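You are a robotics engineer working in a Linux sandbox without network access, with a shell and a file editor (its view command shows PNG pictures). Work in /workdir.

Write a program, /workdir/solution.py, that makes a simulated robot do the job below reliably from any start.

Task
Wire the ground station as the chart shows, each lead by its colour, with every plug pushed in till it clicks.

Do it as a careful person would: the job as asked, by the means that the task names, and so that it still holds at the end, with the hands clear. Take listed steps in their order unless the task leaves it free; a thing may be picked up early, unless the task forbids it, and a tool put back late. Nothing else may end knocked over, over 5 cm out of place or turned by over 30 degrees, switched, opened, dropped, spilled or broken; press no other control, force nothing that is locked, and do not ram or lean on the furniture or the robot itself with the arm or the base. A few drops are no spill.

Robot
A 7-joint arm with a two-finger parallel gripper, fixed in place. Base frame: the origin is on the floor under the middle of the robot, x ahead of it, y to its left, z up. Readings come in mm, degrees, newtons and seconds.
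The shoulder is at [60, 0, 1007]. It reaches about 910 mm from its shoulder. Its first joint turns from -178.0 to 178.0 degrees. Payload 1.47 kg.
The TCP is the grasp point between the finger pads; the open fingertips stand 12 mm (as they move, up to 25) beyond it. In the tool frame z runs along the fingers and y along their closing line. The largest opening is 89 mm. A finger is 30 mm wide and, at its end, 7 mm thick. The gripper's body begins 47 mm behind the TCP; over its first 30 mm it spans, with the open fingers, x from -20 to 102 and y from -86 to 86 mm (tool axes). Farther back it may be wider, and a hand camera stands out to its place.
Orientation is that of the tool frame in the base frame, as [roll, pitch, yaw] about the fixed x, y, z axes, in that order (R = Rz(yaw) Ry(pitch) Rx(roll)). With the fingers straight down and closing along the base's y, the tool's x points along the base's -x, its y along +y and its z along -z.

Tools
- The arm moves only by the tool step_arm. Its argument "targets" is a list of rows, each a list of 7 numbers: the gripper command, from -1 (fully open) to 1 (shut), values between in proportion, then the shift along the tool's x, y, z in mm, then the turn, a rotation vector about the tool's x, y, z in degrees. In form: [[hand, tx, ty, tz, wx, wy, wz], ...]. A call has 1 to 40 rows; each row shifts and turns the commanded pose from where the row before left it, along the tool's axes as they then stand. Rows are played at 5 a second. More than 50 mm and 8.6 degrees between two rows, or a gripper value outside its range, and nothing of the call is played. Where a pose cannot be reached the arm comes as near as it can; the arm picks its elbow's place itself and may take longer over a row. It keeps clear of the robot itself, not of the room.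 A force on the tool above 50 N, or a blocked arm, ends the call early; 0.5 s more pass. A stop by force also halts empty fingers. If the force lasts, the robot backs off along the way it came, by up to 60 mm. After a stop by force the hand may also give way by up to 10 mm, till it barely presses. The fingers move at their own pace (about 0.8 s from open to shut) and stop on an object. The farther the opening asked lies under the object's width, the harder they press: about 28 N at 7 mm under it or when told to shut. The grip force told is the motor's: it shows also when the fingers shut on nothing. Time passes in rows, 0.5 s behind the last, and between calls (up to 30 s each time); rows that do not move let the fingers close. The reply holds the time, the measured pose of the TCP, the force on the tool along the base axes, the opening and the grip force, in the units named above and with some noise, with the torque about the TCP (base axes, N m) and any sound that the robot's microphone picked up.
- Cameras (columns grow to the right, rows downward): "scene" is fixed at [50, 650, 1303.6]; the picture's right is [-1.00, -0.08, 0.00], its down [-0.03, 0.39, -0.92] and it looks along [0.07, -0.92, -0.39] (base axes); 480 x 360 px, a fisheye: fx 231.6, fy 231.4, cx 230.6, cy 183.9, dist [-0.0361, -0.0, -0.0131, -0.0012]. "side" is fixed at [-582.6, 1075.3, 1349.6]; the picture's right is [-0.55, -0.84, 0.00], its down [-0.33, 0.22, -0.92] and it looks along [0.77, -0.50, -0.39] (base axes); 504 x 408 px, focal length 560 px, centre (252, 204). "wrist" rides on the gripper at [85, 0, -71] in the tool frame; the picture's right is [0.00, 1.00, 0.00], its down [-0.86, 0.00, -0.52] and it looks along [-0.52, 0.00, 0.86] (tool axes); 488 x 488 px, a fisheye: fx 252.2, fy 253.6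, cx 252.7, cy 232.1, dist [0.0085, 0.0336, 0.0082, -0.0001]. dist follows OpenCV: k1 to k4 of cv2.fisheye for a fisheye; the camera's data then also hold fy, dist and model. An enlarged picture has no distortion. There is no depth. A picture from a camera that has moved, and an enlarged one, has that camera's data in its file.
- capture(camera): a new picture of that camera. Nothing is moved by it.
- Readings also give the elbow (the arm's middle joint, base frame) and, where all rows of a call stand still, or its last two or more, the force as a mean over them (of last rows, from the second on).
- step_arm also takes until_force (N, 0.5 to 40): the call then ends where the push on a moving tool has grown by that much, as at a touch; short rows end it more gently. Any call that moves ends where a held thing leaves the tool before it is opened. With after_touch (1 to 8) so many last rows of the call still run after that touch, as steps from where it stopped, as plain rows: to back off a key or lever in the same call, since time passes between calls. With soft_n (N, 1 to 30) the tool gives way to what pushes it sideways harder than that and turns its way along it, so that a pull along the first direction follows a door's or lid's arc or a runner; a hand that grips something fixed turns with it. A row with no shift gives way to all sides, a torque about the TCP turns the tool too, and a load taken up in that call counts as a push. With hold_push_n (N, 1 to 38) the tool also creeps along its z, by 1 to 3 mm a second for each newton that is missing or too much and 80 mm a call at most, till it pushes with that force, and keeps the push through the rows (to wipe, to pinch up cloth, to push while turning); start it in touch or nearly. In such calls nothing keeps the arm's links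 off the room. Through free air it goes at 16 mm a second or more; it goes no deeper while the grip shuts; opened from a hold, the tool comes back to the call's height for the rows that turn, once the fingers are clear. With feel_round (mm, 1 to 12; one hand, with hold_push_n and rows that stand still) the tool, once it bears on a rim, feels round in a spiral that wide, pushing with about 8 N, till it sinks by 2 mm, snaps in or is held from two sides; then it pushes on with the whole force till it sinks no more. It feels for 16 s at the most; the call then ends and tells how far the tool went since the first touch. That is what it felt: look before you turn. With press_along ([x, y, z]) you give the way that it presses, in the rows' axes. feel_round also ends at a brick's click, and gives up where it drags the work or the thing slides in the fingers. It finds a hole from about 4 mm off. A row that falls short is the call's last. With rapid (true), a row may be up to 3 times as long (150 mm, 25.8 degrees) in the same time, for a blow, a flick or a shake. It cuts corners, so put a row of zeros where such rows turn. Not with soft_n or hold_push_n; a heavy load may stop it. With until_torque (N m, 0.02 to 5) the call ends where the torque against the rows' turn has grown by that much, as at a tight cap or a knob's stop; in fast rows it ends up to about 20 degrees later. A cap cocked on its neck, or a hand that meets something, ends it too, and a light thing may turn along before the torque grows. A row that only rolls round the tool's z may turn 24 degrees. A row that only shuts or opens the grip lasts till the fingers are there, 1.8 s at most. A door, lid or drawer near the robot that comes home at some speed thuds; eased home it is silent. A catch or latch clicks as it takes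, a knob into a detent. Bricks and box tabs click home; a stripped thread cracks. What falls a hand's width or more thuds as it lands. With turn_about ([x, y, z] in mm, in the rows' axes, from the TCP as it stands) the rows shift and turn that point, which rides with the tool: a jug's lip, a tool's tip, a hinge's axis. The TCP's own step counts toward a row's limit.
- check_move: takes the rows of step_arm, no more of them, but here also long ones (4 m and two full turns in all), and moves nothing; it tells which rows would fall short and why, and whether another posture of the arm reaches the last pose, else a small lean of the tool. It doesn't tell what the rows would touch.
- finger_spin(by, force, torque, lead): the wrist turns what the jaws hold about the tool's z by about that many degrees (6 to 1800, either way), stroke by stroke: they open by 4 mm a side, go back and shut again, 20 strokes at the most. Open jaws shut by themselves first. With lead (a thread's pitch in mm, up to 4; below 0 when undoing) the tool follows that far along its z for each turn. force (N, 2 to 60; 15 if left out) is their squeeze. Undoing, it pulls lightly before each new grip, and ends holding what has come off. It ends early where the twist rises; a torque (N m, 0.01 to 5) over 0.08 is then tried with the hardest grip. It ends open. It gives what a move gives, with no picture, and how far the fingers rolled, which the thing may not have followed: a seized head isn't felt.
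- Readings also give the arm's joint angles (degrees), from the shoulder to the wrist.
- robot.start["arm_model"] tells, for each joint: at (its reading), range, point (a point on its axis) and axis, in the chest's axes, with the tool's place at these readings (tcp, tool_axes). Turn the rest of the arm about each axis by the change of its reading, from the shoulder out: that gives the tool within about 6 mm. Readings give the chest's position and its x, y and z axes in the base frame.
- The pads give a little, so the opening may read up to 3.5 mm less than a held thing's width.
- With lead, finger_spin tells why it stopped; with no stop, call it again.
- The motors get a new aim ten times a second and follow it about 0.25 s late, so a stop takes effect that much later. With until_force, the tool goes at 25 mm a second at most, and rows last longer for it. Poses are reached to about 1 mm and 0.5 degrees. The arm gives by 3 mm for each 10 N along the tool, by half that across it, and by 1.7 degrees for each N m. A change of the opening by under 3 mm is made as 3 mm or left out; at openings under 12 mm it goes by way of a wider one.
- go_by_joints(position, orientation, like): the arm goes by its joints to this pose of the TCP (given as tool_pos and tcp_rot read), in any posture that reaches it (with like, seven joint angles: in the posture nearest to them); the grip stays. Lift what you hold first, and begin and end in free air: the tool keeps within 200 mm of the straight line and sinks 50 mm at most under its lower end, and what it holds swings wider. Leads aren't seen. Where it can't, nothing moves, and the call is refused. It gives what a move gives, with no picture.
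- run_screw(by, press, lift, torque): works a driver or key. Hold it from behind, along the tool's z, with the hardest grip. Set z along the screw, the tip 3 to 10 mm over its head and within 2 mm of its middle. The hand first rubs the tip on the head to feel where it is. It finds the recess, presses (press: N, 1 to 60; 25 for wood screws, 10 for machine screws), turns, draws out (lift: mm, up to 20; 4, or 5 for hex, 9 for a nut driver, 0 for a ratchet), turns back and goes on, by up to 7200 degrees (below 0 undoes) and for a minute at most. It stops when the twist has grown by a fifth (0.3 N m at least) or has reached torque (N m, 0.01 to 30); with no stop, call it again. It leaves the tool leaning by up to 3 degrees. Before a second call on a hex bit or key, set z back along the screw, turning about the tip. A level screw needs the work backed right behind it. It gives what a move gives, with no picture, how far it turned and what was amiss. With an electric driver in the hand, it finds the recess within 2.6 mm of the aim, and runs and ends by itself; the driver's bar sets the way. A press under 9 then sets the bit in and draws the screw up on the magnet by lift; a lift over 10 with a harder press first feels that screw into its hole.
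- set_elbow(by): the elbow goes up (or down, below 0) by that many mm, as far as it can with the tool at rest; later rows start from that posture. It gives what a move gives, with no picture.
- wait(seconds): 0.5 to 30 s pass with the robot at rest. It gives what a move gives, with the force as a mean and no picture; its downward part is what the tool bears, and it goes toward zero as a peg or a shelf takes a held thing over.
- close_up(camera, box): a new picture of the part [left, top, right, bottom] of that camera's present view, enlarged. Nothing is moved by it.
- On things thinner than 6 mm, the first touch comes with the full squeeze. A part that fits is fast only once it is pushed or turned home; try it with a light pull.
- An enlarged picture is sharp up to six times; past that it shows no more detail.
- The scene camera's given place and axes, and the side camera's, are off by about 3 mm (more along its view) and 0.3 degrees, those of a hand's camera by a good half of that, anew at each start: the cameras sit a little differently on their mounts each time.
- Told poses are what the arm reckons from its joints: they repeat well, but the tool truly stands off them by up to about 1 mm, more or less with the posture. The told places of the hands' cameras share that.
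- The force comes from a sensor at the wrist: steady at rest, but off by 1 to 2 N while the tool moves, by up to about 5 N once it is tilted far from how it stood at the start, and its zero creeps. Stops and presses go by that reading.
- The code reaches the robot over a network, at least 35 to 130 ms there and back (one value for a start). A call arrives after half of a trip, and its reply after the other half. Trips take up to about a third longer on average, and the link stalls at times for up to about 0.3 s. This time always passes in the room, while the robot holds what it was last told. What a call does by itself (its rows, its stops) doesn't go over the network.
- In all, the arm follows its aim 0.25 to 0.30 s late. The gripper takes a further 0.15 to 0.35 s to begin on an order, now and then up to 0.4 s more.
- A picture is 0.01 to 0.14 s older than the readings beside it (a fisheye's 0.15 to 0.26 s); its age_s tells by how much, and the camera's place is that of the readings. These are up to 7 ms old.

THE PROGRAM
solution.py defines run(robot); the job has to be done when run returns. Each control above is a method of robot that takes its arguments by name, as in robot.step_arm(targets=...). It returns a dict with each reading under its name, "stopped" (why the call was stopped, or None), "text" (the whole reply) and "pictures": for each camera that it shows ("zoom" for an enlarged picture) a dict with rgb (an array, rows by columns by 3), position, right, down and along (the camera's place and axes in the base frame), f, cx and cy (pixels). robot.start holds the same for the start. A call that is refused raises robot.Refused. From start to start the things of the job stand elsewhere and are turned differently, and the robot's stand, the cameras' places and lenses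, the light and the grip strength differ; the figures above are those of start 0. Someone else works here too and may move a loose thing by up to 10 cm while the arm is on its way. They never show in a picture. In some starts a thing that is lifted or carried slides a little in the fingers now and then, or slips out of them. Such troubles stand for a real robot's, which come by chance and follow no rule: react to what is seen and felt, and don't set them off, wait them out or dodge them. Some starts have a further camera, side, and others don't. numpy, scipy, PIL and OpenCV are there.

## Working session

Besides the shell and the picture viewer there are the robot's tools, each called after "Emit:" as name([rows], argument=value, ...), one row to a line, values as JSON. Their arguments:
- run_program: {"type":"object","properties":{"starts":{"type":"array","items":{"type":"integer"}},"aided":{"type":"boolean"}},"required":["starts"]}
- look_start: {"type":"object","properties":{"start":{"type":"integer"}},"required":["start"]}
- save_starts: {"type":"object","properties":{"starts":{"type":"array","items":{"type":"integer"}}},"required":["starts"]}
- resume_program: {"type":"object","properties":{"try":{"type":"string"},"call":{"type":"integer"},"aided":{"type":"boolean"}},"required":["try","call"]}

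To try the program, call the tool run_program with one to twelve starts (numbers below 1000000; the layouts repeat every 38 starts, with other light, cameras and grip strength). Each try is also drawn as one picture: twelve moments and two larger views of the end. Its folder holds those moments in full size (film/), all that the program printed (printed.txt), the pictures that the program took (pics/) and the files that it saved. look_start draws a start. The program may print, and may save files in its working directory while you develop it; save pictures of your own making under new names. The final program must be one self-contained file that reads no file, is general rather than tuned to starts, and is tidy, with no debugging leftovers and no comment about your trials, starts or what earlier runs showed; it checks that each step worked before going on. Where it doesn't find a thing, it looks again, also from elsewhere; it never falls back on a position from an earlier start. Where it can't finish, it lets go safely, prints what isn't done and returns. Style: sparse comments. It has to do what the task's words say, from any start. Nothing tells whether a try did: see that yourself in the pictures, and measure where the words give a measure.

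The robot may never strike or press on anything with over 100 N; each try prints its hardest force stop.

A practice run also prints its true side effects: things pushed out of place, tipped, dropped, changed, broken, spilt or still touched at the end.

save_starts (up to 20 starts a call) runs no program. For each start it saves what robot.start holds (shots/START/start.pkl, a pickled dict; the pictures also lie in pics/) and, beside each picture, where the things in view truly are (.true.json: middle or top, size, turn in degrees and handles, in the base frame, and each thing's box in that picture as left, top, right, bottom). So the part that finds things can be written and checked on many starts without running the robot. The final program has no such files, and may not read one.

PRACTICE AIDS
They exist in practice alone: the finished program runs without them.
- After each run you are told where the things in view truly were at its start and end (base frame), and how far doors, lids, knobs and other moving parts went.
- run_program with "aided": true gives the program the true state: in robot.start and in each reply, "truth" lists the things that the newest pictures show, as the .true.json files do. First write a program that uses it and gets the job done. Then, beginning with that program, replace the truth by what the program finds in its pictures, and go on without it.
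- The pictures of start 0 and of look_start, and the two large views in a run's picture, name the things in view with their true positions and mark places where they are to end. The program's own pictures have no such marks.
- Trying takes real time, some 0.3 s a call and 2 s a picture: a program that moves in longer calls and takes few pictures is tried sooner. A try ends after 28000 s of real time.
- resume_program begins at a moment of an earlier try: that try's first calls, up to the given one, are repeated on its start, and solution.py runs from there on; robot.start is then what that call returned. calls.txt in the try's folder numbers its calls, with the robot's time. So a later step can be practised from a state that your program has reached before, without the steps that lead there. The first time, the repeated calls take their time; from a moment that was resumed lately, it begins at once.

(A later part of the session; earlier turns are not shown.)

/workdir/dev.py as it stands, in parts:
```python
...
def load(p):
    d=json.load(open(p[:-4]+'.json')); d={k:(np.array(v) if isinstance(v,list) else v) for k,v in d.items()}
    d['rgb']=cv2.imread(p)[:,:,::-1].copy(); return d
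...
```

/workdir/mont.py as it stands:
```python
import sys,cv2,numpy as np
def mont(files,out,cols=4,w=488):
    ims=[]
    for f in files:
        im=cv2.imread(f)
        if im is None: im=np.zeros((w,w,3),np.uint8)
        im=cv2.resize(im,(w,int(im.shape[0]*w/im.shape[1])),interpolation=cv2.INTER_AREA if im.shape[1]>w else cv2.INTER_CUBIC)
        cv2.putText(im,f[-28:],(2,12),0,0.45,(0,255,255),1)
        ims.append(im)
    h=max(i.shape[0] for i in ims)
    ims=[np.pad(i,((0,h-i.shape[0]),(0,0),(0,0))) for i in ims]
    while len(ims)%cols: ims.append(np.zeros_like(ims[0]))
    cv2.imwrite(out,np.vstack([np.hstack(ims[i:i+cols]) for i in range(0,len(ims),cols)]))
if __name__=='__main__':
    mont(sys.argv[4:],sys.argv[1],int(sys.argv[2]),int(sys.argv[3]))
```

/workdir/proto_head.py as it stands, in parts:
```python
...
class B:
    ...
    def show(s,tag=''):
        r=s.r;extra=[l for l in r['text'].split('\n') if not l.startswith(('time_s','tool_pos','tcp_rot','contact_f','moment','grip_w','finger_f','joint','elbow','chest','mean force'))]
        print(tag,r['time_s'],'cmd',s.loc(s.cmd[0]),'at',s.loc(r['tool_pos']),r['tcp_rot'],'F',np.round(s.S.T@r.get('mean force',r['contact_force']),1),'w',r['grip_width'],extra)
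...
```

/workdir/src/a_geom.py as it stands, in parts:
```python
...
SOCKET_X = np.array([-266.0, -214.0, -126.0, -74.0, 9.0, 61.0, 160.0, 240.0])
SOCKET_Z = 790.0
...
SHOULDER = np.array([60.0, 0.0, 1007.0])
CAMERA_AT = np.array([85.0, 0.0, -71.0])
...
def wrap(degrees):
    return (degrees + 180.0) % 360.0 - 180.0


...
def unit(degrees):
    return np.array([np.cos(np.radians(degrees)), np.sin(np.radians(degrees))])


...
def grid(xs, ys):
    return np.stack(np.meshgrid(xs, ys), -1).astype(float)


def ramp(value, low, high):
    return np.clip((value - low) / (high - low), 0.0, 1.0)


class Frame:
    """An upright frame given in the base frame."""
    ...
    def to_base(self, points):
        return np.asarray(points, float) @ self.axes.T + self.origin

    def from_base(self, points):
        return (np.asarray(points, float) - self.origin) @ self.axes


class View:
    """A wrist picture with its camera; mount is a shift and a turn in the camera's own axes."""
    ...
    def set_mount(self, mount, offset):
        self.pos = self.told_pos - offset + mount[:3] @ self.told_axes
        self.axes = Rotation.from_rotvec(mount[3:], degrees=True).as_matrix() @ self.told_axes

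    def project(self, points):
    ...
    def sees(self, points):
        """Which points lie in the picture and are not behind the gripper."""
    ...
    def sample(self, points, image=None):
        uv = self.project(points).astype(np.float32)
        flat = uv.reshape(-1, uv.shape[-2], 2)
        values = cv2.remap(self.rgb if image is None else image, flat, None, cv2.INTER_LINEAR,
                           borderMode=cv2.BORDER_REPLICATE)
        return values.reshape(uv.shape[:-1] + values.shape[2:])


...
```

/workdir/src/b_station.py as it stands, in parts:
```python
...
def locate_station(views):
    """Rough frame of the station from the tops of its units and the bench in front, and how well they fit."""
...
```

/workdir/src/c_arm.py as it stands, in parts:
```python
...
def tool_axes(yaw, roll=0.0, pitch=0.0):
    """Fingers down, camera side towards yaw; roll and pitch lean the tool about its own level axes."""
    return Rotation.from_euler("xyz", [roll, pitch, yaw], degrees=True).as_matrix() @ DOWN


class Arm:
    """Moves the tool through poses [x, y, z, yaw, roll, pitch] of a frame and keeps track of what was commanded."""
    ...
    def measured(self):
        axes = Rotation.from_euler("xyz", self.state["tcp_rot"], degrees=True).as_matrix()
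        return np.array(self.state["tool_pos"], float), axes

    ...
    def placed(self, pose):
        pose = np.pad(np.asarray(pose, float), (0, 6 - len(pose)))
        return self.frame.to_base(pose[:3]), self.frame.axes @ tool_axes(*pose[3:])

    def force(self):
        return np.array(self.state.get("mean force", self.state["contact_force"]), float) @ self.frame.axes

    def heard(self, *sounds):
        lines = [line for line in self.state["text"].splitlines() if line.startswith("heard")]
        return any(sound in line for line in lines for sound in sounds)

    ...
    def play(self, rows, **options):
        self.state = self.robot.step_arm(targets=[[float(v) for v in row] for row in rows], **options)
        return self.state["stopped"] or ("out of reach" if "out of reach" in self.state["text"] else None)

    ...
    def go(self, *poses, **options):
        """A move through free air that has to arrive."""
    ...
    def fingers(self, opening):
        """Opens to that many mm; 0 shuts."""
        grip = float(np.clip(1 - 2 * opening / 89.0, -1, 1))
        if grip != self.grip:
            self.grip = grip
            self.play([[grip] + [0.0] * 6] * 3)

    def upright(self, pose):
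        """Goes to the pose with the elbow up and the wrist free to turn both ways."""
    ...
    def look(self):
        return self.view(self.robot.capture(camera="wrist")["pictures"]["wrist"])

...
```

```bash
cd /workdir; ls runs/007_start36 runs/007_start36/pics; cat runs/007_start36/printed.txt | head -30; python3 -c "
import pickle
d=pickle.load(open('runs/007_start36/data.pkl','rb'))
print(d['truth'][1])
print({k:v for k,v in d['pics'][1][1].items() if k!='rgb'})
"; ls shots/0/pics; cat shots/0/pics/*wrist.true.json | head -c 3000
```

```text
runs/007_start36:
calls.txt
data.pkl
film
film.png
pics
printed.txt
solution.py

runs/007_start36/pics:
000_scene.json
000_scene.png
000_side.json
000_side.png
000_wrist.json
000_wrist.png
003_wrist.json
003_wrist.png
005_wrist.json
005_wrist.png
008_wrist.json
008_wrist.png
010_wrist.json
010_wrist.png
013_wrist.json
013_wrist.png
015_wrist.json
015_wrist.png
017_wrist.json
017_wrist.png
020_wrist.json
020_wrist.png
022_wrist.json
022_wrist.png
024_wrist.json
024_wrist.png
027_wrist.json
027_wrist.png
028_zoom.json
028_zoom.png
[462.96555282 214.50347868   0.        ] -48.0 0.4510426192055019
upright True ['elbow: [-34.1, -33.0, 1287.0]', 'chest position: [0.1, -0.1, 1007.1]', 'chest axes: [[1.0, 0.0, 0.0], [0.0, 1.0, 0.0], [0.0, 0.0, 1.0]]']
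mid [-5.0000e-01 -1.3510e+02  1.0592e+03  9.0100e+01 -2.0000e-01  1.0000e-01] [20.3, -29.7, 1.7, 129.5, 0.6, 80.3, -20.4] [-34.1, -33.0, 1287.0] 5.6
top [-3.302e+02 -1.340e+02  9.698e+02  8.990e+01  2.000e-01 -2.000e-01] [35.1, -22.8, 38.0, 134.0, 15.4, 64.8, 22.4] [-20.1, -17.0, 1293.0] 8.3
top [ 9.000e-01 -1.351e+02  9.688e+02  8.990e+01  3.000e-01 -1.000e-01] [19.8, -28.2, 1.9, 143.2, 1.4, 65.0, -21.0] [-27.0, -29.0, 1290.1] 11.1
top [ 3.314e+02 -1.357e+02  9.674e+02  8.990e+01  4.000e-01 -2.000e-01] [3.6, 13.8, -18.9, 100.3, 5.2, 66.9, -58.7] [179.0, -9.9, 1280.0] 13.8
side [ 2.238e+02 -1.040e+02  8.781e+02 -2.530e+01  0.000e+00  1.000e-01] [19.2, 8.1, -22.3, 123.4, 4.1, 49.2, 67.7] [151.0, 10.9, 1289.9] 18.0
side [-1.850e+01 -1.005e+02  8.793e+02 -3.530e+01 -2.000e-01  4.000e-01] [34.1, -15.0, -7.3, 148.0, -2.0, 46.9, 111.7] [42.8, -20.1, 1304.1] 20.5
side [-2.317e+02 -1.171e+02  8.795e+02 -1.490e+01  0.000e+00  2.000e-01] [49.9, -16.7, 12.5, 149.3, 5.1, 47.1, 121.3] [29.2, -20.0, 1301.9] 22.9
side [-1.793e+02 -1.098e+02  8.795e+02  1.998e+02  1.000e-01 -3.000e-01] [79.2, -19.6, -25.6, 150.3, -10.9, 48.1, -89.6] [72.0, -57.2, 1298.8] 29.4
side [ 6.220e+01 -1.236e+02  8.788e+02  1.980e+02 -1.000e-01  0.000e+00] [64.2, -20.2, -50.0, 145.8, -20.4, 49.3, -120.5] [65.8, -80.1, 1293.9] 32.0
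side [ 2.460e+02 -1.468e+02  8.776e+02  1.759e+02  0.000e+00 -3.000e-01] [56.1, 13.4, -66.4, 125.6, 16.2, 50.4, -148.3] [149.1, 46.1, 1287.2] 34.1
chart [-1.1860e+02  7.9700e+01  1.1289e+03 -4.4700e+01 -2.0000e-01  1.0000e-01] [44.0, 11.1, -1.4, 76.6, 0.5, 92.4, 135.4] [138.9, 74.1, 1284.1] 40.7
[{'name': 'red lead', 'centre': [196.0, 309.0, 754.0], 'corners': [[258.0, 231.0, 756.0], [258.0, 231.0, 756.0], [130.0, 384.0, 756.0], [130.0, 384.0, 756.0]], 'top_z': 757.0}, {'name': 'red plug', 'centre': [116.0, 401.0, 756.0], 'size': [13.0, 13.0, 48.0], 'yaw': 40.0, 'tilt': 90, 'foot_top_z': [750.0, 763.0]}, {'name': 'red plug', 'centre': [272.0, 213.0, 756.0], 'size': [13.0, 13.0, 48.0], 'yaw': -140.0, 'tilt': 90, 'foot_top_z': [750.0, 763.0]}, {'name': 'yellow lead', 'centre': [280.0, 326.0, 753.0], 'corners': [[413.0, 184.0, 757.0], [413.0, 184.0, 757.0], [150.0, 472.0, 757.0], [150.0, 472.0, 757.0]], 'top_z': 757.0}, {'name': 'yellow plug', 'centre': [134.0, 490.0, 756.0], 'size': [13.0, 13.0, 53.0], 'yaw': 42.0, 'tilt': 90, 'foot_top_z': [750.0, 763.0]}, {'name': 'yellow plug', 'centre': [430.0, 166.0, 756.0], 'size': [13.0, 13.0, 53.0], 'yaw': -138.0, 'tilt': 90, 'foot_top_z': [750.0, 763.0]}, {'name': 'green lead', 'centre': [598.0, -11.0, 754.0], 'corners': [[663.0, -87.0, 756.0], [663.0, -87.0, 756.0], [537.0, 69.0, 757.0], [537.0, 69.0, 757.0]], 'top_z': 757.0}, {'name': 'green plug', 'centre': [522.0, 88.0, 756.0], 'size': [13.0, 13.0, 53.0], 'yaw': 39.0, 'tilt': 90, 'foot_top_z': [750.0, 763.0]}, {'name': 'green plug', 'centre': [678.0, -106.0, 756.0], 'size': [13.0, 13.0, 53.0], 'yaw': -141.0, 'tilt': 90, 'foot_top_z': [750.0, 763.0]}, {'name': 'blue lead', 'centre': [537.0, 89.0, 753.0], 'corners': [[386.0, 235.0, 756.0], [683.0, -61.0, 756.0], [683.0, -61.0, 756.0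], [386.0, 235.0, 756.0]], 'top_z': 756.0}, {'name': 'blue plug', 'centre': [370.0, 251.0, 756.0], 'size': [13.0, 13.0, 48.0], 'yaw': 45.0, 'tilt': 90, 'foot_top_z': [750.0, 763.0]}, {'name': 'blue plug', 'centre': [699.0, -77.0, 756.0], 'size': [13.0, 13.0, 48.0], 'yaw': -135.0, 'tilt': 90, 'foot_top_z': [750.0, 763.0]}, {'name': 'controller box', 'centre': [76.0, 627.0, 759.0], 'size': [70.0, 52.0, 18.0], 'yaw': -37.0, 'tilt': 0, 'foot_top_z': [750.0, 768.0]}, {'name': 'yellow mailer right inner wall', 'centre': [-37.0, 672.0, 751.0], 'handles': [[-20.0, 655.0, 751.0]], 'moves': 'turns', 'axis': [-0.71, -0.71, 0.0], 'pivot': [-59.0, 694.0, 751.0], 'now': -0.0, 'shut_open': [90.0, 0.0]}, {'name': 'yellow mailer right wall top', 'centre': [-61.0, 696.0, 751.0], 'moves': 'turns', 'axis': [-0.71, -0.71, 0.0], 'pivot': [-63.0, 698.0, 751.0], 'now': -0.0, 'shut_open': [90.0, 0.0]}]
{'position': array([ 206.6,  427.1, 1041.6]), 'right': array([ 0.6678, -0.7444, -0.0044]), 'down': array([-0.6364, -0.574 ,  0.5153]), 'along': array([-0.3861, -0.3414, -0.857 ]), 'f': 252.2, 'cx': 252.7, 'cy': 232.1, 'fy': 253.6, 'dist': array([ 0.0085,  0.0336,  0.0082, -0.0001]), 'model': 'fisheye', 'age_s': 0.218}
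000_scene.json
000_scene.png
000_scene.true.json
000_side.json
000_side.png
000_side.true.json
000_wrist.json
000_wrist.png
000_wrist.true.json
{"time_s": 0.0, "things": [{"name": "red lead", "centre": [167.0, 548.0, 754.0], "corners": [[229.0, 470.0, 756.0], [229.0, 470.0, 756.0], [100.0, 622.0, 756.0], [100.0, 622.0, 756.0]], "top_z": 757.0, "box": [323, 57, 443, 159]}, {"name": "red plug", "centre": [86.0, 639.0, 756.0], "size": [13.0, 13.0, 48.0], "yaw": 40.0, "tilt": 90, "foot_top_z": [750.0, 763.0], "box": [421, 53, 455, 86]}, {"name": "red plug", "centre": [244.0, 453.0, 756.0], "size": [13.0, 13.0, 48.0], "yaw": -140.0, "tilt": 90, "foot_top_z": [750.0, 763.0], "box": [305, 144, 334, 167]}, {"name": "yellow lead", "centre": [321.0, 479.0, 753.0], "corners": [[451.0, 334.0, 757.0], [451.0, 334.0, 757.0], [195.0, 628.0, 757.0], [195.0, 628.0, 757.0]], "top_z": 757.0, "box": [244, 120, 428, 266]}, {"name": "yellow plug", "centre": [178.0, 646.0, 756.0], "size": [13.0, 13.0, 53.0], "yaw": 41.0, "tilt": 90, "foot_top_z": [750.0, 763.0], "box": [416, 112, 447, 142]}, {"name": "yellow plug", "centre": [467.0, 316.0, 756.0], "size": [13.0, 13.0, 53.0], "yaw": -139.0, "tilt": 90, "foot_top_z": [750.0, 763.0], "box": [224, 263, 245, 279]}, {"name": "green lead", "centre": [622.0, 164.0, 755.0], "corners": [[682.0, 84.0, 756.0], [682.0, 84.0, 756.0], [574.0, 251.0, 758.0], [574.0, 251.0, 758.0]], "top_z": 758.0, "box": [164, 307, 207, 325]}, {"name": "green plug", "centre": [563.0, 273.0, 757.0], "size": [13.0, 13.0, 53.0], "yaw": 28.0, "tilt": 88, "foot_top_z": [749.0, 765.0], "box": [206, 300, 227, 311]}, {"name": "green plug", "centre": [698.0, 65.0, 757.0], "size": [13.0, 13.0, 53.0], "yaw": -140.0, "tilt": 91, "foot_top_z": [750.0, 763.0]}, {"name": "blue lead", "centre":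 [563.0, 227.0, 753.0], "corners": [[393.0, 352.0, 756.0], [728.0, 98.0, 756.0], [728.0, 98.0, 756.0], [393.0, 352.0, 756.0]], "top_z": 756.0, "box": [153, 239, 253, 348]}, {"name": "blue plug", "centre": [376.0, 365.0, 756.0], "size": [13.0, 13.0, 48.0], "yaw": 53.0, "tilt": 90, "foot_top_z": [750.0, 763.0], "box": [251, 221, 270, 242]}, {"name": "ground station", "centre": [577.0, 473.0, 848.0], "size": [620.0, 280.0, 196.0], "yaw": -45.0, "tilt": 0, "foot_top_z": [750.0, 946.0], "box": [170, 166, 460, 390]}]}
```

View /workdir/start0/pics/000_wrist.png

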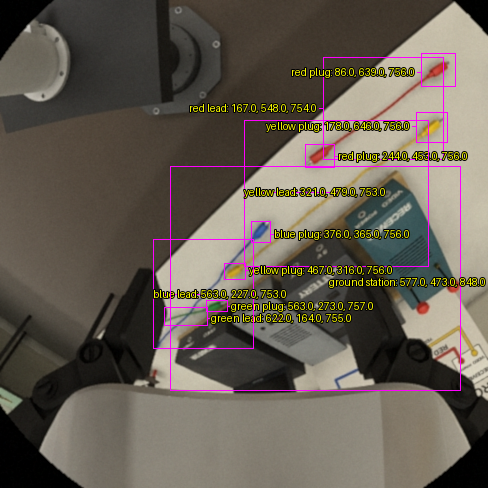

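View /workdir/start0/pics/000_scene.png

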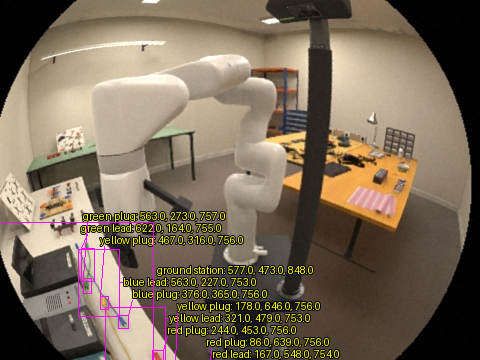

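```bash
cd /workdir; python3 mont.py /tmp/m.png 4 488 runs/007_start18/pics/0{03,05,08,10,13,15,17,20,22,24,27}_wrist.png runs/007_start18/pics/028_zoom.png; ls runs/007_start18/pics
```

```text
000_scene.json
000_scene.png
000_side.json
000_side.png
000_wrist.json
000_wrist.png
002_wrist.json
002_wrist.png
005_wrist.json
005_wrist.png
007_wrist.json
007_wrist.png
010_wrist.json
010_wrist.png
012_wrist.json
012_wrist.png
015_wrist.json
015_wrist.png
017_wrist.json
017_wrist.png
020_wrist.json
020_wrist.png
022_wrist.json
022_wrist.png
024_wrist.json
024_wrist.png
027_wrist.json
027_wrist.png
028_zoom.json
028_zoom.png[ WARN:0@0.010] global loadsave.cpp:275 findDecoder imread_('runs/007_start18/pics/003_wrist.png'): can't open/read file: check file path/integrity
[ WARN:0@0.018] global loadsave.cpp:275 findDecoder imread_('runs/007_start18/pics/008_wrist.png'): can't open/read file: check file path/integrity
[ WARN:0@0.025] global loadsave.cpp:275 findDecoder imread_('runs/007_start18/pics/013_wrist.png'): can't open/read file: check file path/integrity
```

View /tmp/m.png

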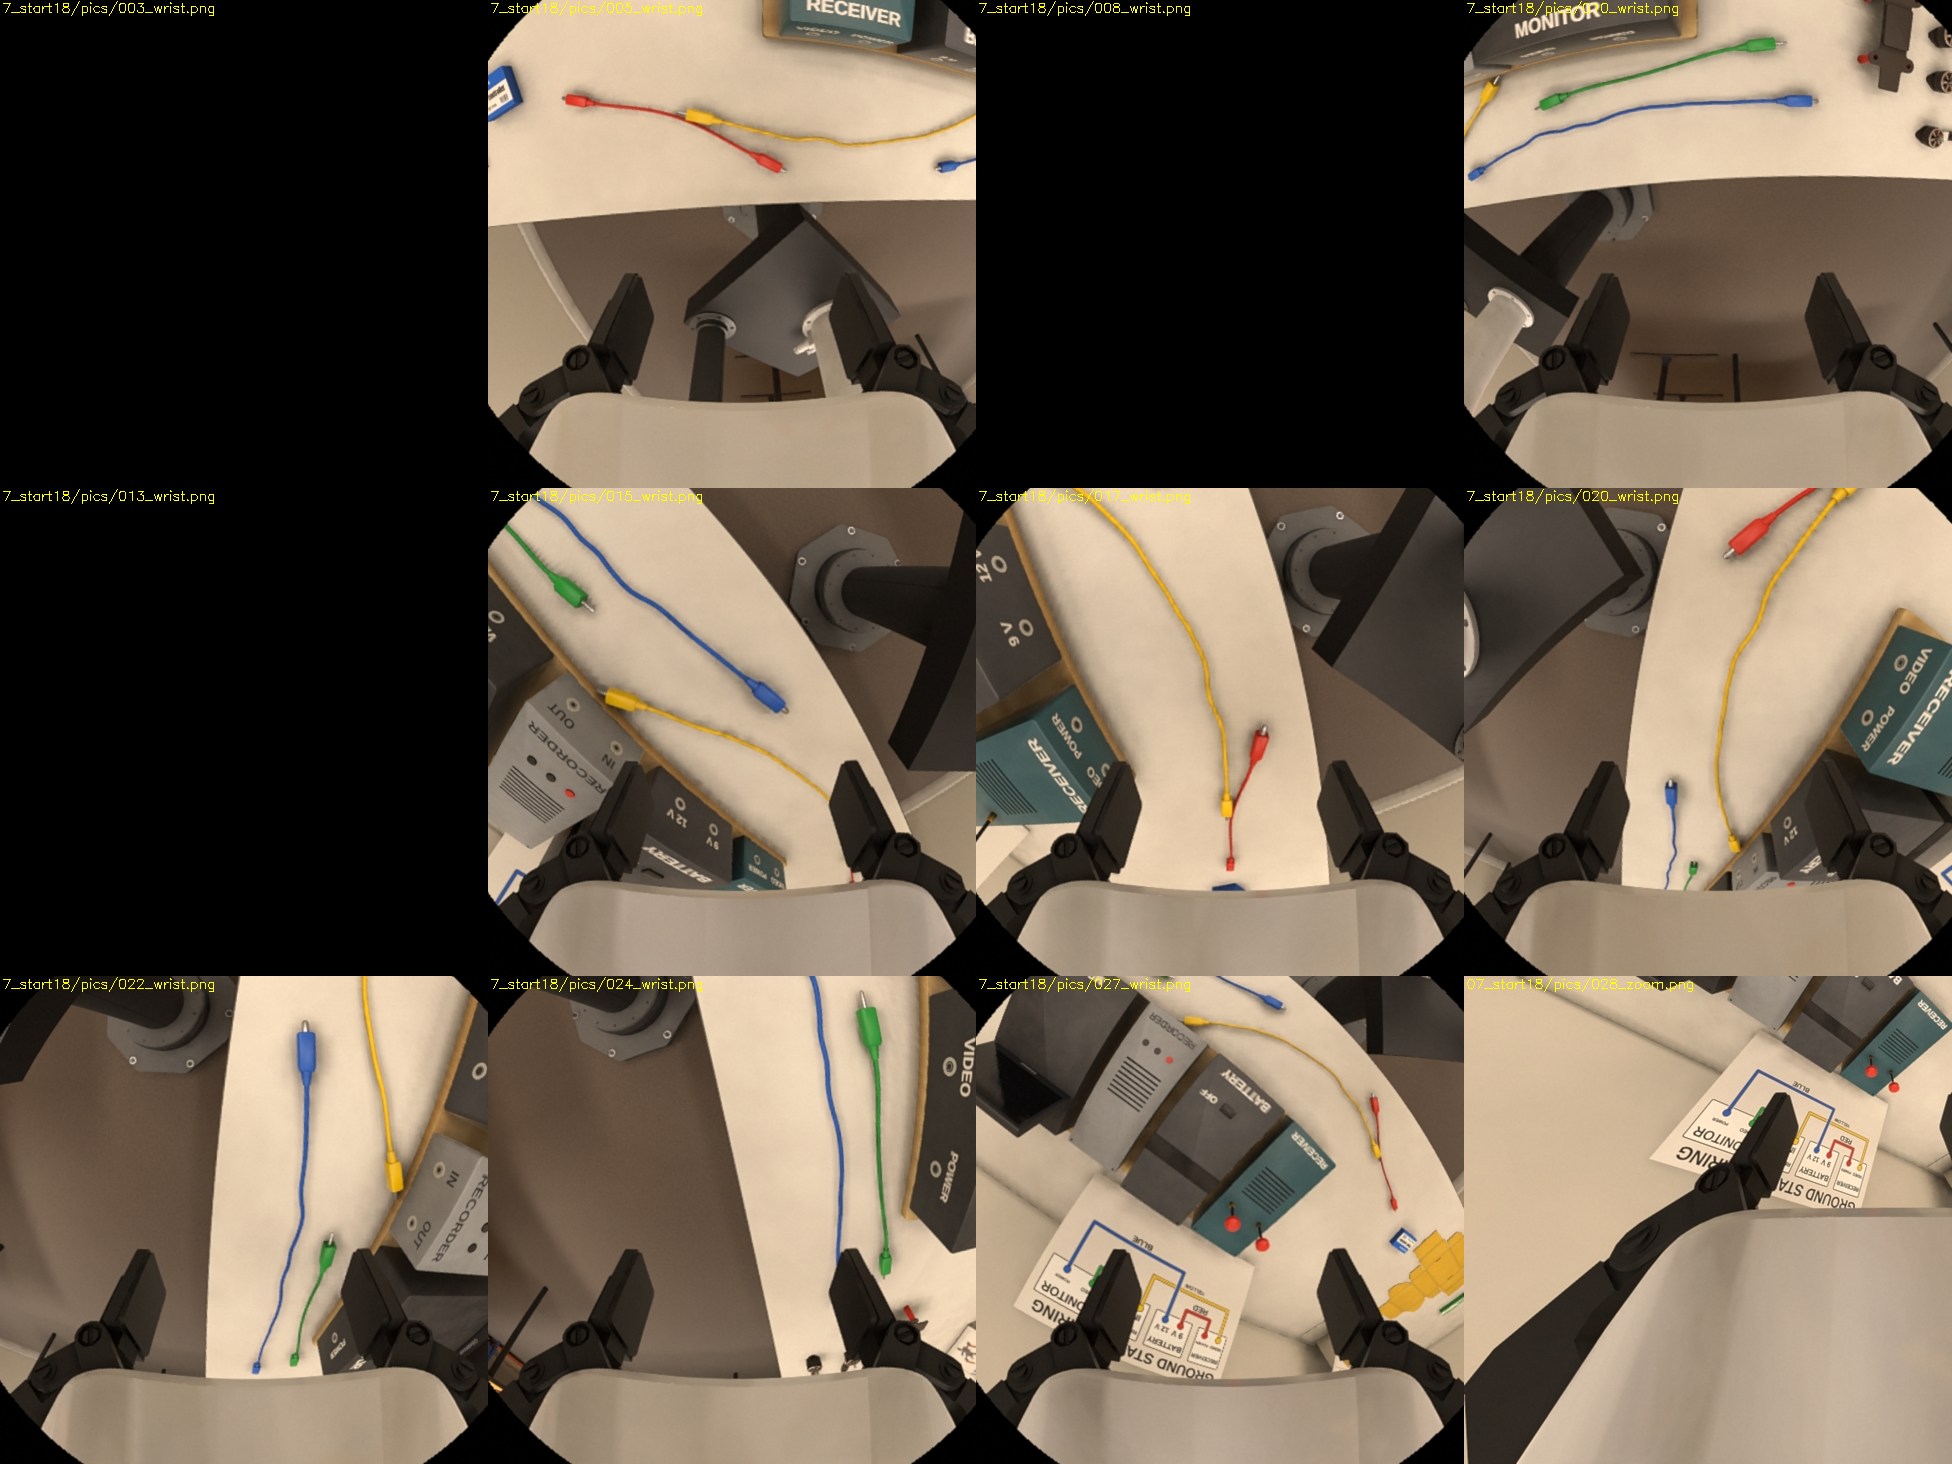

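```bash
cd /workdir; cat t1.py | head -40; cat kin.py; python3 -c "
import pickle
s=pickle.load(open('shots/0/start.pkl','rb'))
print([j['range'] for j in s['arm_model']['joints']] if 'joints' in s['arm_model'] else s['arm_model'])
"
```

```text
import pickle,time,json,glob
exec(open('src/a_geom.py').read());exec(open('src/b_station.py').read())
ims=[]
for s in range(38):
    d=pickle.load(open(f'shots/{s}/start.pkl','rb'))
    v=View(d['pictures']['wrist'],np.array(d['tool_pos']),Rotation.from_euler('xyz',d['tcp_rot'],degrees=True).as_matrix(),89)
    t=time.time();F,sc=locate_station([v])
    tr=[t for f in glob.glob(f'shots/{s}/pics/*.true.json') for t in json.load(open(f))['things'] if t['name']=='ground station']
    print(s,np.round(F.to_base([0,140,0])[:2]),F.yaw,round(sc,2),round(time.time()-t,1),(tr[0]['centre'],tr[0]['yaw']) if tr else '','robot',np.round(F.from_base(SHOULDER)[:2]))
    P=F.to_base(at_height(grid(np.arange(-550,550,3),np.arange(60,-260,-3)),753))
    im=(v.sample(P)*(0.3+0.7*v.sees(P)[...,None])).astype(np.uint8)
    cv2.line(im,(80,20),(287,20),(255,0,255));cv2.putText(im,str(s),(0,12),0,.5,(255,255,0))
    ims.append(im)
ims+=[ims[0]*0]*2
cv2.imwrite('/tmp/a.png',np.vstack([np.hstack(ims[i:i+4]) for i in range(0,40,4)])[:,:,::-1])
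from dev import *
M=pickle.load(open('shots/0/start.pkl','rb'))['arm_model']
def fk(q,M=M,base=np.array([0,0,1007.])):
    R=np.eye(3);t=np.zeros(3);pts=[];ax=[]
    for a,p,u,qq in zip(M['at'],M['point'],M['axis'],q):
        p=np.array(p);u=np.array(u)/np.linalg.norm(u)
        pts.append(R@p+t+base);ax.append(R@u)
        r=Rot.from_rotvec(u*np.radians(qq-a)).as_matrix()
        t=t+R@(p-r@p);R=R@r
    return R@M['tcp']+t+base,R@np.array(M['tool_axes']).T,np.array(pts),np.array(ax)
if __name__=='__main__':
    np.set_printoptions(precision=1,suppress=True)
    for q in ([0]*7,[146.4, -44.4, -76.2, 99.8, -42.7, 92.4, -152.2],[126.8, -66.1, -95.1, 117.5, -77.1, 55.9, -161.5]):
        p,R,pts,ax=fk(q);print(p,Rot.from_matrix(R).as_euler('xyz',degrees=True));print(pts);print(ax)
{'at': [59.73, -16.16, 2.98, 119.5, 0.81, 76.69, -117.59], 'range': [[-175.0, 175.0], [-116.0, 118.0], [-175.0, 175.0], [-3.0, 181.0], [-175.0, 175.0], [-95.0, 178.0], [-175.0, 175.0]], 'point': [[60.0, 0.0, 0.0], [60.0, 0.0, 0.0], [18.9, -70.4, 281.4], [41.9, -25.5, 296.0], [203.6, 286.2, 292.3], [203.6, 286.2, 292.3], [238.8, 353.4, 195.2]], 'axis': [[0.0, 0.0, 1.0], [-0.8637, 0.504, 0.0], [-0.1402, -0.2403, 0.9605], [-0.8877, 0.4602, -0.0145], [0.4508, 0.8622, -0.2311], [-0.8863, 0.4632, -0.0007], [0.0002, -0.0011, -1.0]], 'slides': [False, False, False, False, False, False, False], 'tcp': [238.8, 353.3, 45.4], 'tool_axes': [[-1.0, 0.0, -0.0002], [0.0, 1.0, -0.0011], [0.0002, -0.0011, -1.0]]}
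```

```bash
cd /workdir; cat > lay.py <<'EOF'
import pickle,json,glob
exec(open('src/a_geom.py').read())
def truth(s):
    T={}
    for f in glob.glob(f'shots/{s}/pics/*.true.json'):
        for t in json.load(open(f))['things']:
            T[(t['name'],tuple(t['centre']))]=t
    return list(T.values())
def frame_of(T):
    st=[t for t in T if t['name']=='ground station'][0]
    return Frame([*(np.array(st['centre'][:2])-140*unit(st['yaw']+90)),0],st['yaw'])
if __name__=='__main__':
    out={}
    for s in range(38):
        T=truth(s)
        try: F=frame_of(T)
        except IndexError: print(s,'none');continue
        out[s]=(F.origin.tolist(),F.yaw)
        line=f'{s:2d} R{np.round(F.from_base(SHOULDER)[:2]).astype(int)}'
        for c in ('red','yellow','green','blue'):
            P=sorted([(*F.from_base(t['centre']),wrap(t['yaw']+90-F.yaw)) for t in T if t['name']==c+' plug'])
            line+=' '+c[0].upper()+''.join(f'({p[0]:.0f},{p[1]:.0f}{"^" if p[2]>757.5 else ""})' for p in P)
        print(line)
    json.dump(out,open('frames.json','w'))
EOF
python3 lay.py
```

```text
 0 R[ -31 -560] R(-465,-90)(-221,-110) Y(-404,-20)(33,-49) G(132,-11)(374,-63) B(-66,-78)
1 none
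2 none
3 none
4 none
5 none
6 none
 7 R[-211 -421] R(-472,-29)(-239,-102) Y(-389,-40)(48,-77) G(182,-77)(430,-58) B(46,-34)(509,5)
8 none
9 none
10 none
11 none
12 none
13 none
14 none
15 R[-160 -458] R(-492,-129)(-247,-117) Y(-474,2)(-40,-57) G(59,-29)(306,-56) B(-100,-115)(344,-11)
16 R[ -75 -480] R(-432,-108)(-188,-91) Y(-446,-7)(-11,-61) G(108,-38)(351,-74) B(-87,-86)(377,-114)
17 none
18 none
19 none
20 none
21 R[ -98 -591] R(-416,-171)(-179,-113) Y(-335,-101)(104,-84) G(49,-50)(298,-43) B(29,-144)(476,-14)
22 none
23 none
24 none
25 none
26 none
27 R[ -44 -432] R(-401,-176)(-164,-114) Y(-398,-56)(41,-72) G(187,-72)(426,-2) B(-45,-116)(419,-87)
28 R[-127 -431] R(-350,-94)(-107,-120) Y(-288,-30)(147,-93) G(231,-47)(457,56) B(-136,-39)(325,-97)
29 R[-137 -394] R(-395,-82)(-151,-93) Y(-415,-22)(23,-59) G(136,-58)(384,-73) B(-79,-124)(385,-154)
30 none
31 none
32 none
33 none
34 none
35 none
36 none
37 R[-142 -446] R(-473,-74)(-231,-110) Y(-456,-25)(-21,-89) G(123,-74)(372,-100) B(-138,-102)(325,-149)
```

```bash
cd /workdir; cat > src/d_calib.py <<'EOF'


def socket_points(height=SOCKET_Z):
    return np.stack([SOCKET_X, np.zeros(8), np.full(8, height)], 1)


def ring_map(view, frame, xs, zs):
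    """How much each place of the panels' plane looks like a light ring round a dark hole."""
    plane = grid(xs, zs)
    points = frame.to_base(np.insert(plane, 1, 0.0, axis=-1))
    light = np.log(view.sample(points).mean(-1) + 20.0)
    radius = np.linalg.norm(grid(np.arange(-24, 25), np.arange(-24, 25)), axis=-1) * (xs[1] - xs[0])
    hole, ring, rim = (cv2.filter2D(light, -1, np.float32(band / band.sum()))
                       for band in (radius < 2.3, (radius > 4.0) & (radius < 6.3), (radius > 8.2) & (radius < 10.5)))
    template = cv2.GaussianBlur(np.float32(((radius > 3.0) & (radius < 7.0)) - 0.5 * (radius <= 3.0)), (0, 0), 1.6)
    match = cv2.matchTemplate(cv2.copyMakeBorder(light, *[19] * 4, cv2.BORDER_REPLICATE), template[5:-5, 5:-5],
                              cv2.TM_CCOEFF_NORMED)
    seen = cv2.erode(np.uint8(view.sees(points)), np.ones((37, 37), np.uint8))
    return np.maximum(match, 0) * ramp(ring - hole, 0.0, 0.1) * ramp(ring - rim, -0.03, 0.03) * seen


def peak(values, row, column):
    """Fractional place of a local maximum."""
    patch = values[row - 1:row + 2, column - 1:column + 2]
    shift = [(line[0] - line[2]) / (2 * min(line[0] - 2 * line[1] + line[2], -1e-6))
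             for line in (patch[:, 1], patch[1])]
    return np.array([row, column]) + np.clip(shift, -1, 1)


def snap_to_rings(views, frame):
    """Shifts and turns a rough frame till its sockets fall on the rings that the views show."""
    xs, zs = np.arange(-340, 320, 0.5), np.arange(730, 850, 0.5)
    moves = np.stack(np.meshgrid(np.arange(-36, 37, 2.0), np.arange(-36, 37, 2.0), np.arange(-7, 7.1, 0.5)), -1)
    moves = moves.reshape(-1, 3)
    angle = np.radians(moves[:, 2:])
    x, y = moves[:, :1] + SOCKET_X * np.cos(angle), moves[:, 1:2] + SOCKET_X * np.sin(angle)
    total = 0.0
    for view in views:
        rings = cv2.GaussianBlur(cv2.dilate(ring_map(view, frame, xs, zs), np.ones((7, 7))), (0, 0), 2.0) ** 2
        eye = frame.from_base(view.pos)
        share = -eye[1] / (y - eye[1])
        column = np.clip((eye[0] + share * (x - eye[0]) - xs[0]) * 2, 0, len(xs) - 1).astype(int)
        row = np.clip((eye[2] + share * (SOCKET_Z - eye[2]) - zs[0]) * 2, 0, len(zs) - 1).astype(int)
        total = total + rings[row, column].sum(1)
    move = moves[total.argmax()]
    return Frame(frame.to_base([*move[:2], 0.0]), frame.yaw + move[2])


def sight_rings(views, frame, height, within):
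    sightings = []
    for view in views:
        for socket, centre in enumerate(socket_points(height)):
            xs, zs = centre[0] + np.arange(-18, 18.1, 0.5), centre[2] + np.arange(-18, 18.1, 0.5)
            rings = ring_map(view, frame, xs, zs)
            near = np.linalg.norm(grid(xs, zs) - centre[::2], axis=-1) < within
            row, column = np.unravel_index((rings * near).argmax(), rings.shape)
            if rings[row, column] > 0.45 and rings[row - 2:row + 3, column - 2:column + 3].min() > 0.2:
                row, column = peak(rings, row, column)
                pixel = view.project(frame.to_base([xs[0] + column / 2, 0.0, zs[0] + row / 2]))
                sightings.append((view, socket, pixel))
    return sightings


def calibrate(views, rough):
    """Fits the station's frame and the camera's seat on the gripper to the sockets in the views.

    Returns the frame, the mount and its offset, or None where too few sockets agree."""
    offset = np.mean([view.told_offset for view in views], 0)
    start = snap_to_rings(views, rough)
    prior = np.array([50, 50, 1.0, 10, 2.5, 2.5, 2.5, 0.3, 0.3, 0.3])

    def apply(values):
        for view in views:
            view.set_mount(values[4:], offset)
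        return Frame(start.origin + values[:3], start.yaw + values[3])

    def misses(values):
        sockets = apply(values).to_base(socket_points())
        errors = [view.project(sockets[socket]) - pixel for view, socket, pixel in sightings]
        return np.concatenate([np.ravel(errors) / 0.5, values / prior])

    values = np.zeros(10)
    for within in (7.0, 4.0, 2.5):
        sightings = sight_rings(views, apply(values), SOCKET_Z, within)
        if len(sightings) < 7:
            return None
        fit = least_squares(misses, values, loss="soft_l1", f_scale=1.5)
        values = fit.x
    if len({socket for _, socket, _ in sightings}) < 5 or np.median(np.abs(fit.fun[:-10])) > 1.5:
        return None
    calibrate.log = (len(sightings), np.sqrt(np.mean((fit.fun[:-10] * 0.5) ** 2)))
    return apply(values), values[4:], offset
EOF
cat > lib.py <<'EOF'
import glob,pickle,json,time
for f in sorted(glob.glob('/workdir/src/[a-y]_*.py')): exec(compile(open(f).read(),f,'exec'))
np.set_printoptions(precision=2,suppress=True,linewidth=160)
def load7(s):
    d=pickle.load(open(f'runs/007_start{s}/data.pkl','rb'))
    V={}
    for tag,p,pos,ax,w in d['pics']:
        p=dict(p);p['rgb']=cv2.imdecode(p['rgb'],1)
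        V.setdefault(tag,[]).append(View(p,pos,ax,w))
    return d,V,Frame(*d['F'])
def save(name,im): cv2.imwrite(name,np.clip(im,0,255).astype(np.uint8)[...,::-1] if im.ndim==3 else np.clip(im,0,255).astype(np.uint8))
EOF
cat > t2.py <<'EOF'
from lib import *
for s in (11,18,19,20,28,29,36,7):
    d,V,F=load7(s);t=time.time()
    r=calibrate(V['side'],F)
    if r is None: print(s,None);continue
    G,m,o=r
    st=[t for T in d['truth'] for t in T if t['name']=='ground station']
    print(s,G.origin,round(G.yaw,2),m,o,np.array(calibrate.log),round(time.time()-t,1),(G.from_base(st[0]['centre']),st[0]['yaw']) if st else '')
    for sub in ([0,1,3,4],[0,2,3,5],[1,2,4,5]):
        r=calibrate([V['side'][i] for i in sub],F)
        print('    ',None if r is None else (G.from_base(r[0].origin),round(r[0].yaw-G.yaw,2),r[1],calibrate.log[0]))
EOF
python3 t2.py
```

```text
11 [486.47 311.26  -0.35] -40.76 [-0.2   0.09 -2.88  0.09  0.04 -0.08] [-0.43 -1.03  0.13] [15.    0.26] 1.5 (array([ -0.46, 139.2 , 848.35]), -41.0)
     (array([0.03, 0.02, 0.03]), 0.06, array([ 0.21,  0.26, -2.6 ,  0.1 ,  0.13, -0.03]), 11)
     (array([-0.26, -0.13,  0.02]), -0.0, array([-0.59, -0.16, -3.02,  0.12, -0.06, -0.07]), 8)
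     (array([ 0.2 ,  0.14, -0.01]), -0.04, array([-0.25,  0.16, -2.99,  0.05,  0.06, -0.11]), 11)
18 [491.06 181.93   0.14] -48.19 [ 0.62  0.22  1.15  0.05  0.11 -0.13] [0.61 0.64 0.26] [13.    0.16] 1.7 (array([ -0.08, 139.52, 847.86]), -48.0)
     (array([ 0.03, -0.08,  0.03]), -0.0, array([ 0.58, -0.04,  1.24,  0.12,  0.09, -0.16]), 9)
     (array([-0.05, -0.12, -0.  ]), -0.02, array([ 0.64,  0.23,  1.18,  0.05,  0.12, -0.08]), 8)
     (array([-0.1 ,  0.17, -0.02]), 0.09, array([ 0.43,  0.32,  1.1 ,  0.02,  0.04, -0.14]), 9)
19 [421.5  240.83   0.36] -42.92 [ 0.09  0.29  3.82 -0.18 -0.05 -0.09] [-0.34 -0.85  0.08] [15.    0.24] 1.4 (array([ -0.32, 140.59, 847.64]), -43.0)
     (array([-0.07,  0.01,  0.02]), 0.06, array([ 0.09,  0.16,  3.88, -0.13, -0.04, -0.05]), 12)
     (array([-0.03, -0.29,  0.  ]), -0.05, array([ 0.57,  0.15,  3.88, -0.17,  0.02, -0.03]), 8)
     (array([ 0.12,  0.22, -0.02]), -0.06, array([-0.27,  0.46,  3.75, -0.19, -0.07, -0.15]), 10)
20 [444.98 289.6    0.33] -88.58 [ 1.34 -0.06  3.1   0.01 -0.03  0.17] [-0.28  0.64 -0.04] [16.    0.12] 1.3 (array([  1.08, 140.04, 847.67]), -89.0)
     (array([0.05, 0.01, 0.  ]), 0.02, array([ 1.36, -0.03,  3.05,  0.  , -0.02,  0.18]), 12)
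     (array([0.04, 0.04, 0.01]), 0.01, array([ 1.41, -0.16,  3.  ,  0.04, -0.02,  0.11]), 9)
     (array([0.09, 0.07, 0.02]), -0.04, array([ 1.18, -0.02,  3.15, -0.01, -0.04,  0.14]), 11)
28 [453.96 215.5    0.41] -45.12 [ 1.78 -0.41  3.74 -0.02  0.12 -0.12] [0.96 0.31 0.13] [18.    0.14] 1.3 (array([  0.09, 139.68, 847.59]), -45.0)
     (array([ 0.07, -0.05,  0.01]), 0.04, array([ 1.46, -0.38,  3.9 , -0.01,  0.06, -0.11]), 14)
     (array([-0.09, -0.06,  0.01]), -0.0, array([ 1.55, -0.53,  3.72, -0.01,  0.06, -0.13]), 10)
     (array([ 0.02,  0.1 , -0.01]), -0.02, array([ 1.78, -0.32,  3.67, -0.04,  0.13, -0.12]), 12)
29 [ 459.73 -116.77   -0.04] -86.57 [ 0.29  0.6   0.11  0.03 -0.32  0.09] [ 0.91 -0.49  0.15] [13.    0.16] 1.5 (array([  0.63, 140.48, 848.04]), -87.0)
     (array([-0.03, -0.08,  0.02]), -0.09, array([ 1.22,  0.48,  0.17,  0.06, -0.16,  0.03]), 9)
     (array([ 0.1 , -0.16,  0.02]), -0.01, array([ 0.54,  0.46,  0.11,  0.07, -0.24,  0.1 ]), 8)
     (array([ 0.02,  0.12, -0.02]), 0.06, array([ 0.42,  0.76,  0.05, -0.02, -0.32,  0.09]), 9)
36 [459.26 221.45  -0.17] -48.01 [ 1.02 -0.17 -1.53 -0.05  0.05 -0.03] [0.69 0.64 0.19] [16.    0.18] 1.3 (array([ -0.2 , 141.1 , 848.17]), -48.0)
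     (array([-0.15, -0.05,  0.01]), 0.01, array([ 1.01, -0.54, -1.57,  0.01,  0.04, -0.02]), 12)
     (array([-0.01, -0.11, -0.  ]), -0.04, array([ 0.92, -0.  , -1.32, -0.06,  0.03,  0.01]), 9)
     (array([ 0.08,  0.03, -0.02]), 0.03, array([ 0.89, -0.01, -1.61, -0.08,  0.02, -0.06]), 11)
7 [505.01 156.25   0.05] -44.26 [ 1.24  0.01  0.38  0.05 -0.07 -0.05] [-0.79 -0.25 -0.01] [11.    0.13] 1.3 (array([ -0.85, 139.85, 847.95]), -44.0)
     (array([ 0.14,  0.02, -0.02]), -0.02, array([ 1.27,  0.19,  0.36,  0.02, -0.06, -0.1 ]), 8)
     None
     (array([-0.1 ,  0.12, -0.01]), 0.02, array([ 1.27, -0.07,  0.3 ,  0.09, -0.09, -0.03]), 8)
```

```bash
cd /workdir; cat > t3.py <<'EOF'
from lib import *
p=pickle.load(open('shots/0/start.pkl','rb'))['pictures']['wrist']
def fake(cam,yaw,roll=0,w=89):
    ax=tool_axes(yaw,roll);pos=np.array(cam)-ax@CAMERA_AT
    q=dict(p);q['position']=np.array(cam,float)
    q['right']=ax@[0,1,0];q['down']=ax@[-.857,0,-.515];q['along']=ax@[-.515,0,.857]
    return View(q,pos,ax,w)
xs=np.arange(-400,200,10.)
for w in (89,28,0):
  for y,z in ((-110,950),(-130,970),(-100,930)):
    for yaw,roll in ((0,0),(-15,0),(20,0),(0,15)):
        v=fake([0,y,z],yaw,roll,w)
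        ok=np.all([v.sees(np.stack([xs+a,0*xs,790+b+0*xs],1)) for a in (-9,9) for b in (-9,9)],0)
        print(w,y,z,yaw,roll,''.join('#' if o else '.' for o in ok),xs[ok].min() if ok.any() else '',xs[ok].max() if ok.any() else '')
EOF
python3 t3.py
```

```text
89 -110 950 0 0 .............................################............... -110.0 40.0
89 -110 950 -15 0 ............############........###############............. -280.0 60.0
89 -110 950 20 0 .............#############################.................. -270.0 10.0
89 -110 950 0 15 ......################......##################.............. -340.0 50.0
89 -130 970 0 0 ...........................###################.............. -130.0 50.0
89 -130 970 -15 0 ........#############..........#################............ -320.0 70.0
89 -130 970 20 0 ........##################################.................. -320.0 10.0
89 -130 970 0 15 ##################........#####################............. -400.0 60.0
89 -100 930 0 0 ..............................##############................ -100.0 30.0
89 -100 930 -15 0 ................##########........############.............. -240.0 50.0
89 -100 930 20 0 ................#########################................... -240.0 0.0
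89 -100 930 0 15 ..........#############.......################.............. -300.0 50.0
28 -110 950 0 0 .....................########################............... -190.0 40.0
28 -110 950 -15 0 ............................###################............. -120.0 60.0
28 -110 950 20 0 ...........###############################.................. -290.0 10.0
28 -110 950 0 15 ...........................###################.............. -130.0 50.0
28 -130 970 0 0 ..................############################.............. -220.0 50.0
28 -130 970 -15 0 .........................#######################............ -150.0 70.0
28 -130 970 20 0 ......####################################.................. -340.0 10.0
28 -130 970 0 15 ........................#######################............. -160.0 60.0
28 -100 930 0 0 ........................####################................ -160.0 30.0
28 -100 930 -15 0 .............................#################.............. -110.0 50.0
28 -100 930 20 0 ..............###########################................... -260.0 0.0
28 -100 930 0 15 ............................##################.............. -120.0 50.0
0 -110 950 0 0 ...................##########################............... -210.0 40.0
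0 -110 950 -15 0 ........................#######################............. -160.0 60.0
0 -110 950 20 0 .......###################################.................. -330.0 10.0
0 -110 950 0 15 ...................###########################.............. -210.0 50.0
0 -130 970 0 0 ................##############################.............. -240.0 50.0
0 -130 970 -15 0 .....................###########################............ -190.0 70.0
0 -130 970 20 0 ..########################################.................. -380.0 10.0
0 -130 970 0 15 ...............################################............. -250.0 60.0
0 -100 930 0 0 ......................######################................ -180.0 30.0
0 -100 930 -15 0 ..........................####################.............. -140.0 50.0
0 -100 930 20 0 ...........##############################................... -290.0 0.0
0 -100 930 0 15 .....................#########################.............. -190.0 50.0
```

```bash
cd /workdir; cat > src/x_exp.py <<'EOF'

import pickle
LOG=open('log.txt','w')
def log(*a):
    print(*[np.round(x,1).tolist() if isinstance(x,np.ndarray) else x for x in a],file=LOG,flush=True)
def reach(arm,pose):
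    position,axes=arm.placed(pose)
    wrist=position-247*axes[:,2]-SHOULDER
    return np.hypot(np.hypot(*wrist[:2])-76*axes[2,2]**2,wrist[2])
def camera_pose(arm,x,y,z,yaw,roll=0):
    pose=np.array([*(np.array([x,y,z])-tool_axes(yaw,roll)@CAMERA_AT),yaw,roll,0])
    home=arm.frame.from_base(SHOULDER)
    while reach(arm,pose)>620:
        pose[0]+=5*np.sign(home[0]-pose[0]);pose[1]-=1.5
    return pose
def survey(arm):
    F,sc=locate_station([arm.view(arm.robot.start['pictures']['wrist'])])
    arm.frame=F
    arm.upright(camera_pose(arm,0,-50,1130,90))
    arm.fingers(28)
    views=[]
    for x,yaw in [(30,15),(280,15),(-30,165),(-290,165)]:
        arm.go(camera_pose(arm,x,-130,965,yaw),rest=2);views.append(arm.look())
    arm.frame,arm.mount,arm.offset=calibrate(views,F)
    log('frame',arm.frame.origin,arm.frame.yaw,calibrate.log,arm.frame.from_base(SHOULDER))
def plugs(arm,colour,cams=('wrist',)):
    out={}
    for c in cams:
        for t in arm.robot.capture(camera=c)['truth']:
            if t['name']==colour+' plug':
                p=arm.frame.from_base(t['centre']);out[tuple(t['centre'])]=np.array([*p,wrap(t['yaw']+90-arm.frame.yaw),t['tilt']])
    return sorted(out.values(),key=lambda p:p[0])
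def overview(arm,x,colour):
    arm.go(camera_pose(arm,x,-70,1040,90));return plugs(arm,colour)
PIN={'red':9.5,'blue':9.5,'yellow':14,'green':14};FACE={'red':14.5,'blue':14.5,'yellow':12.5,'green':12.5}
def take(arm,colour,p,hint,z=777.):
    yaw=hint+(p[3]-hint+90)%180-90
    xy=p[:2]+unit(yaw)*(FACE[colour]-19)
    arm.go([*xy,880,yaw]);arm.fingers(28)
    r=arm.move([*xy,z,yaw],pace=20,rest=2);arm.fingers(0)
    log('take',xy,yaw,r,arm.state['grip_width'],arm.state['finger_force'],arm.force())
    return xy,yaw
def insert(arm,colour,k,z=810.5):
    x=SOCKET_X[k];touch=-19-PIN[colour]
    arm.go([x,touch-5,z,90],rest=2);f0=arm.force()
    r=arm.move([x,-19+1,z,90],pace=3,until_force=6,rest=0)
    log(' push1',arm.pose(),arm.force()-f0,r and r[:40],arm.heard('snap'))
    if not arm.heard('snap'):
        arm.play([[1]+[0]*6]*10,hold_push_n=36,feel_round=4,press_along=[1,0,0]);arm.aim=arm.measured()
        log(' feel',arm.pose(),arm.force()-f0,arm.state['stopped'],arm.heard('snap'),arm.state['time_s'])
    p=arm.pose();arm.fingers(28);arm.move([*p[:2]-[0,3],880,90])
EOF
cat > e1.py <<'EOF'

def run(robot):
    arm=Arm(robot);survey(arm)
    cams=('wrist','scene')
    c='red';P=overview(arm,-330,c);log(c,*P)
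    xy,yaw=take(arm,c,P[1],0)
    arm.go([*xy,811,yaw],pace=20);log('z811',*plugs(arm,c))
    for z in (860,910,960,1010):
        arm.go([-240,-90,z,0],pace=20,rest=3);log('z',z,*plugs(arm,c,cams))
    for x,z in ((-230,960),(-190,920),(-130,870),(-70,811)):
        arm.go([x,-90,z,0],pace=20,rest=3);log('lay',x,z,*plugs(arm,c,cams))
    for t in (.33,.66,1):
        arm.go(np.array([-70,-90,811,0])*(1-t)+t*np.array([-126,-36,811,90]),pace=20);log('turn',t,*plugs(arm,c,cams))
    insert(arm,c,2)
    P=overview(arm,-230,c);log(c,*P)
    for i in range(3):
        robot.wait(seconds=10);log('wait',*plugs(arm,c))
    P=plugs(arm,c)
    xy,yaw=take(arm,c,P[0],180)
    arm.go([*xy,815,yaw],pace=20)
    arm.go([-214,-50,811,90]);insert(arm,c,1)
    P=overview(arm,-230,c);log(c,*P)
EOF
cat src/a_geom.py src/b_station.py src/c_arm.py src/d_calib.py src/x_exp.py e1.py > solution.py; mv src/x_exp.py exp_head.py
```

```text
(no output)
```

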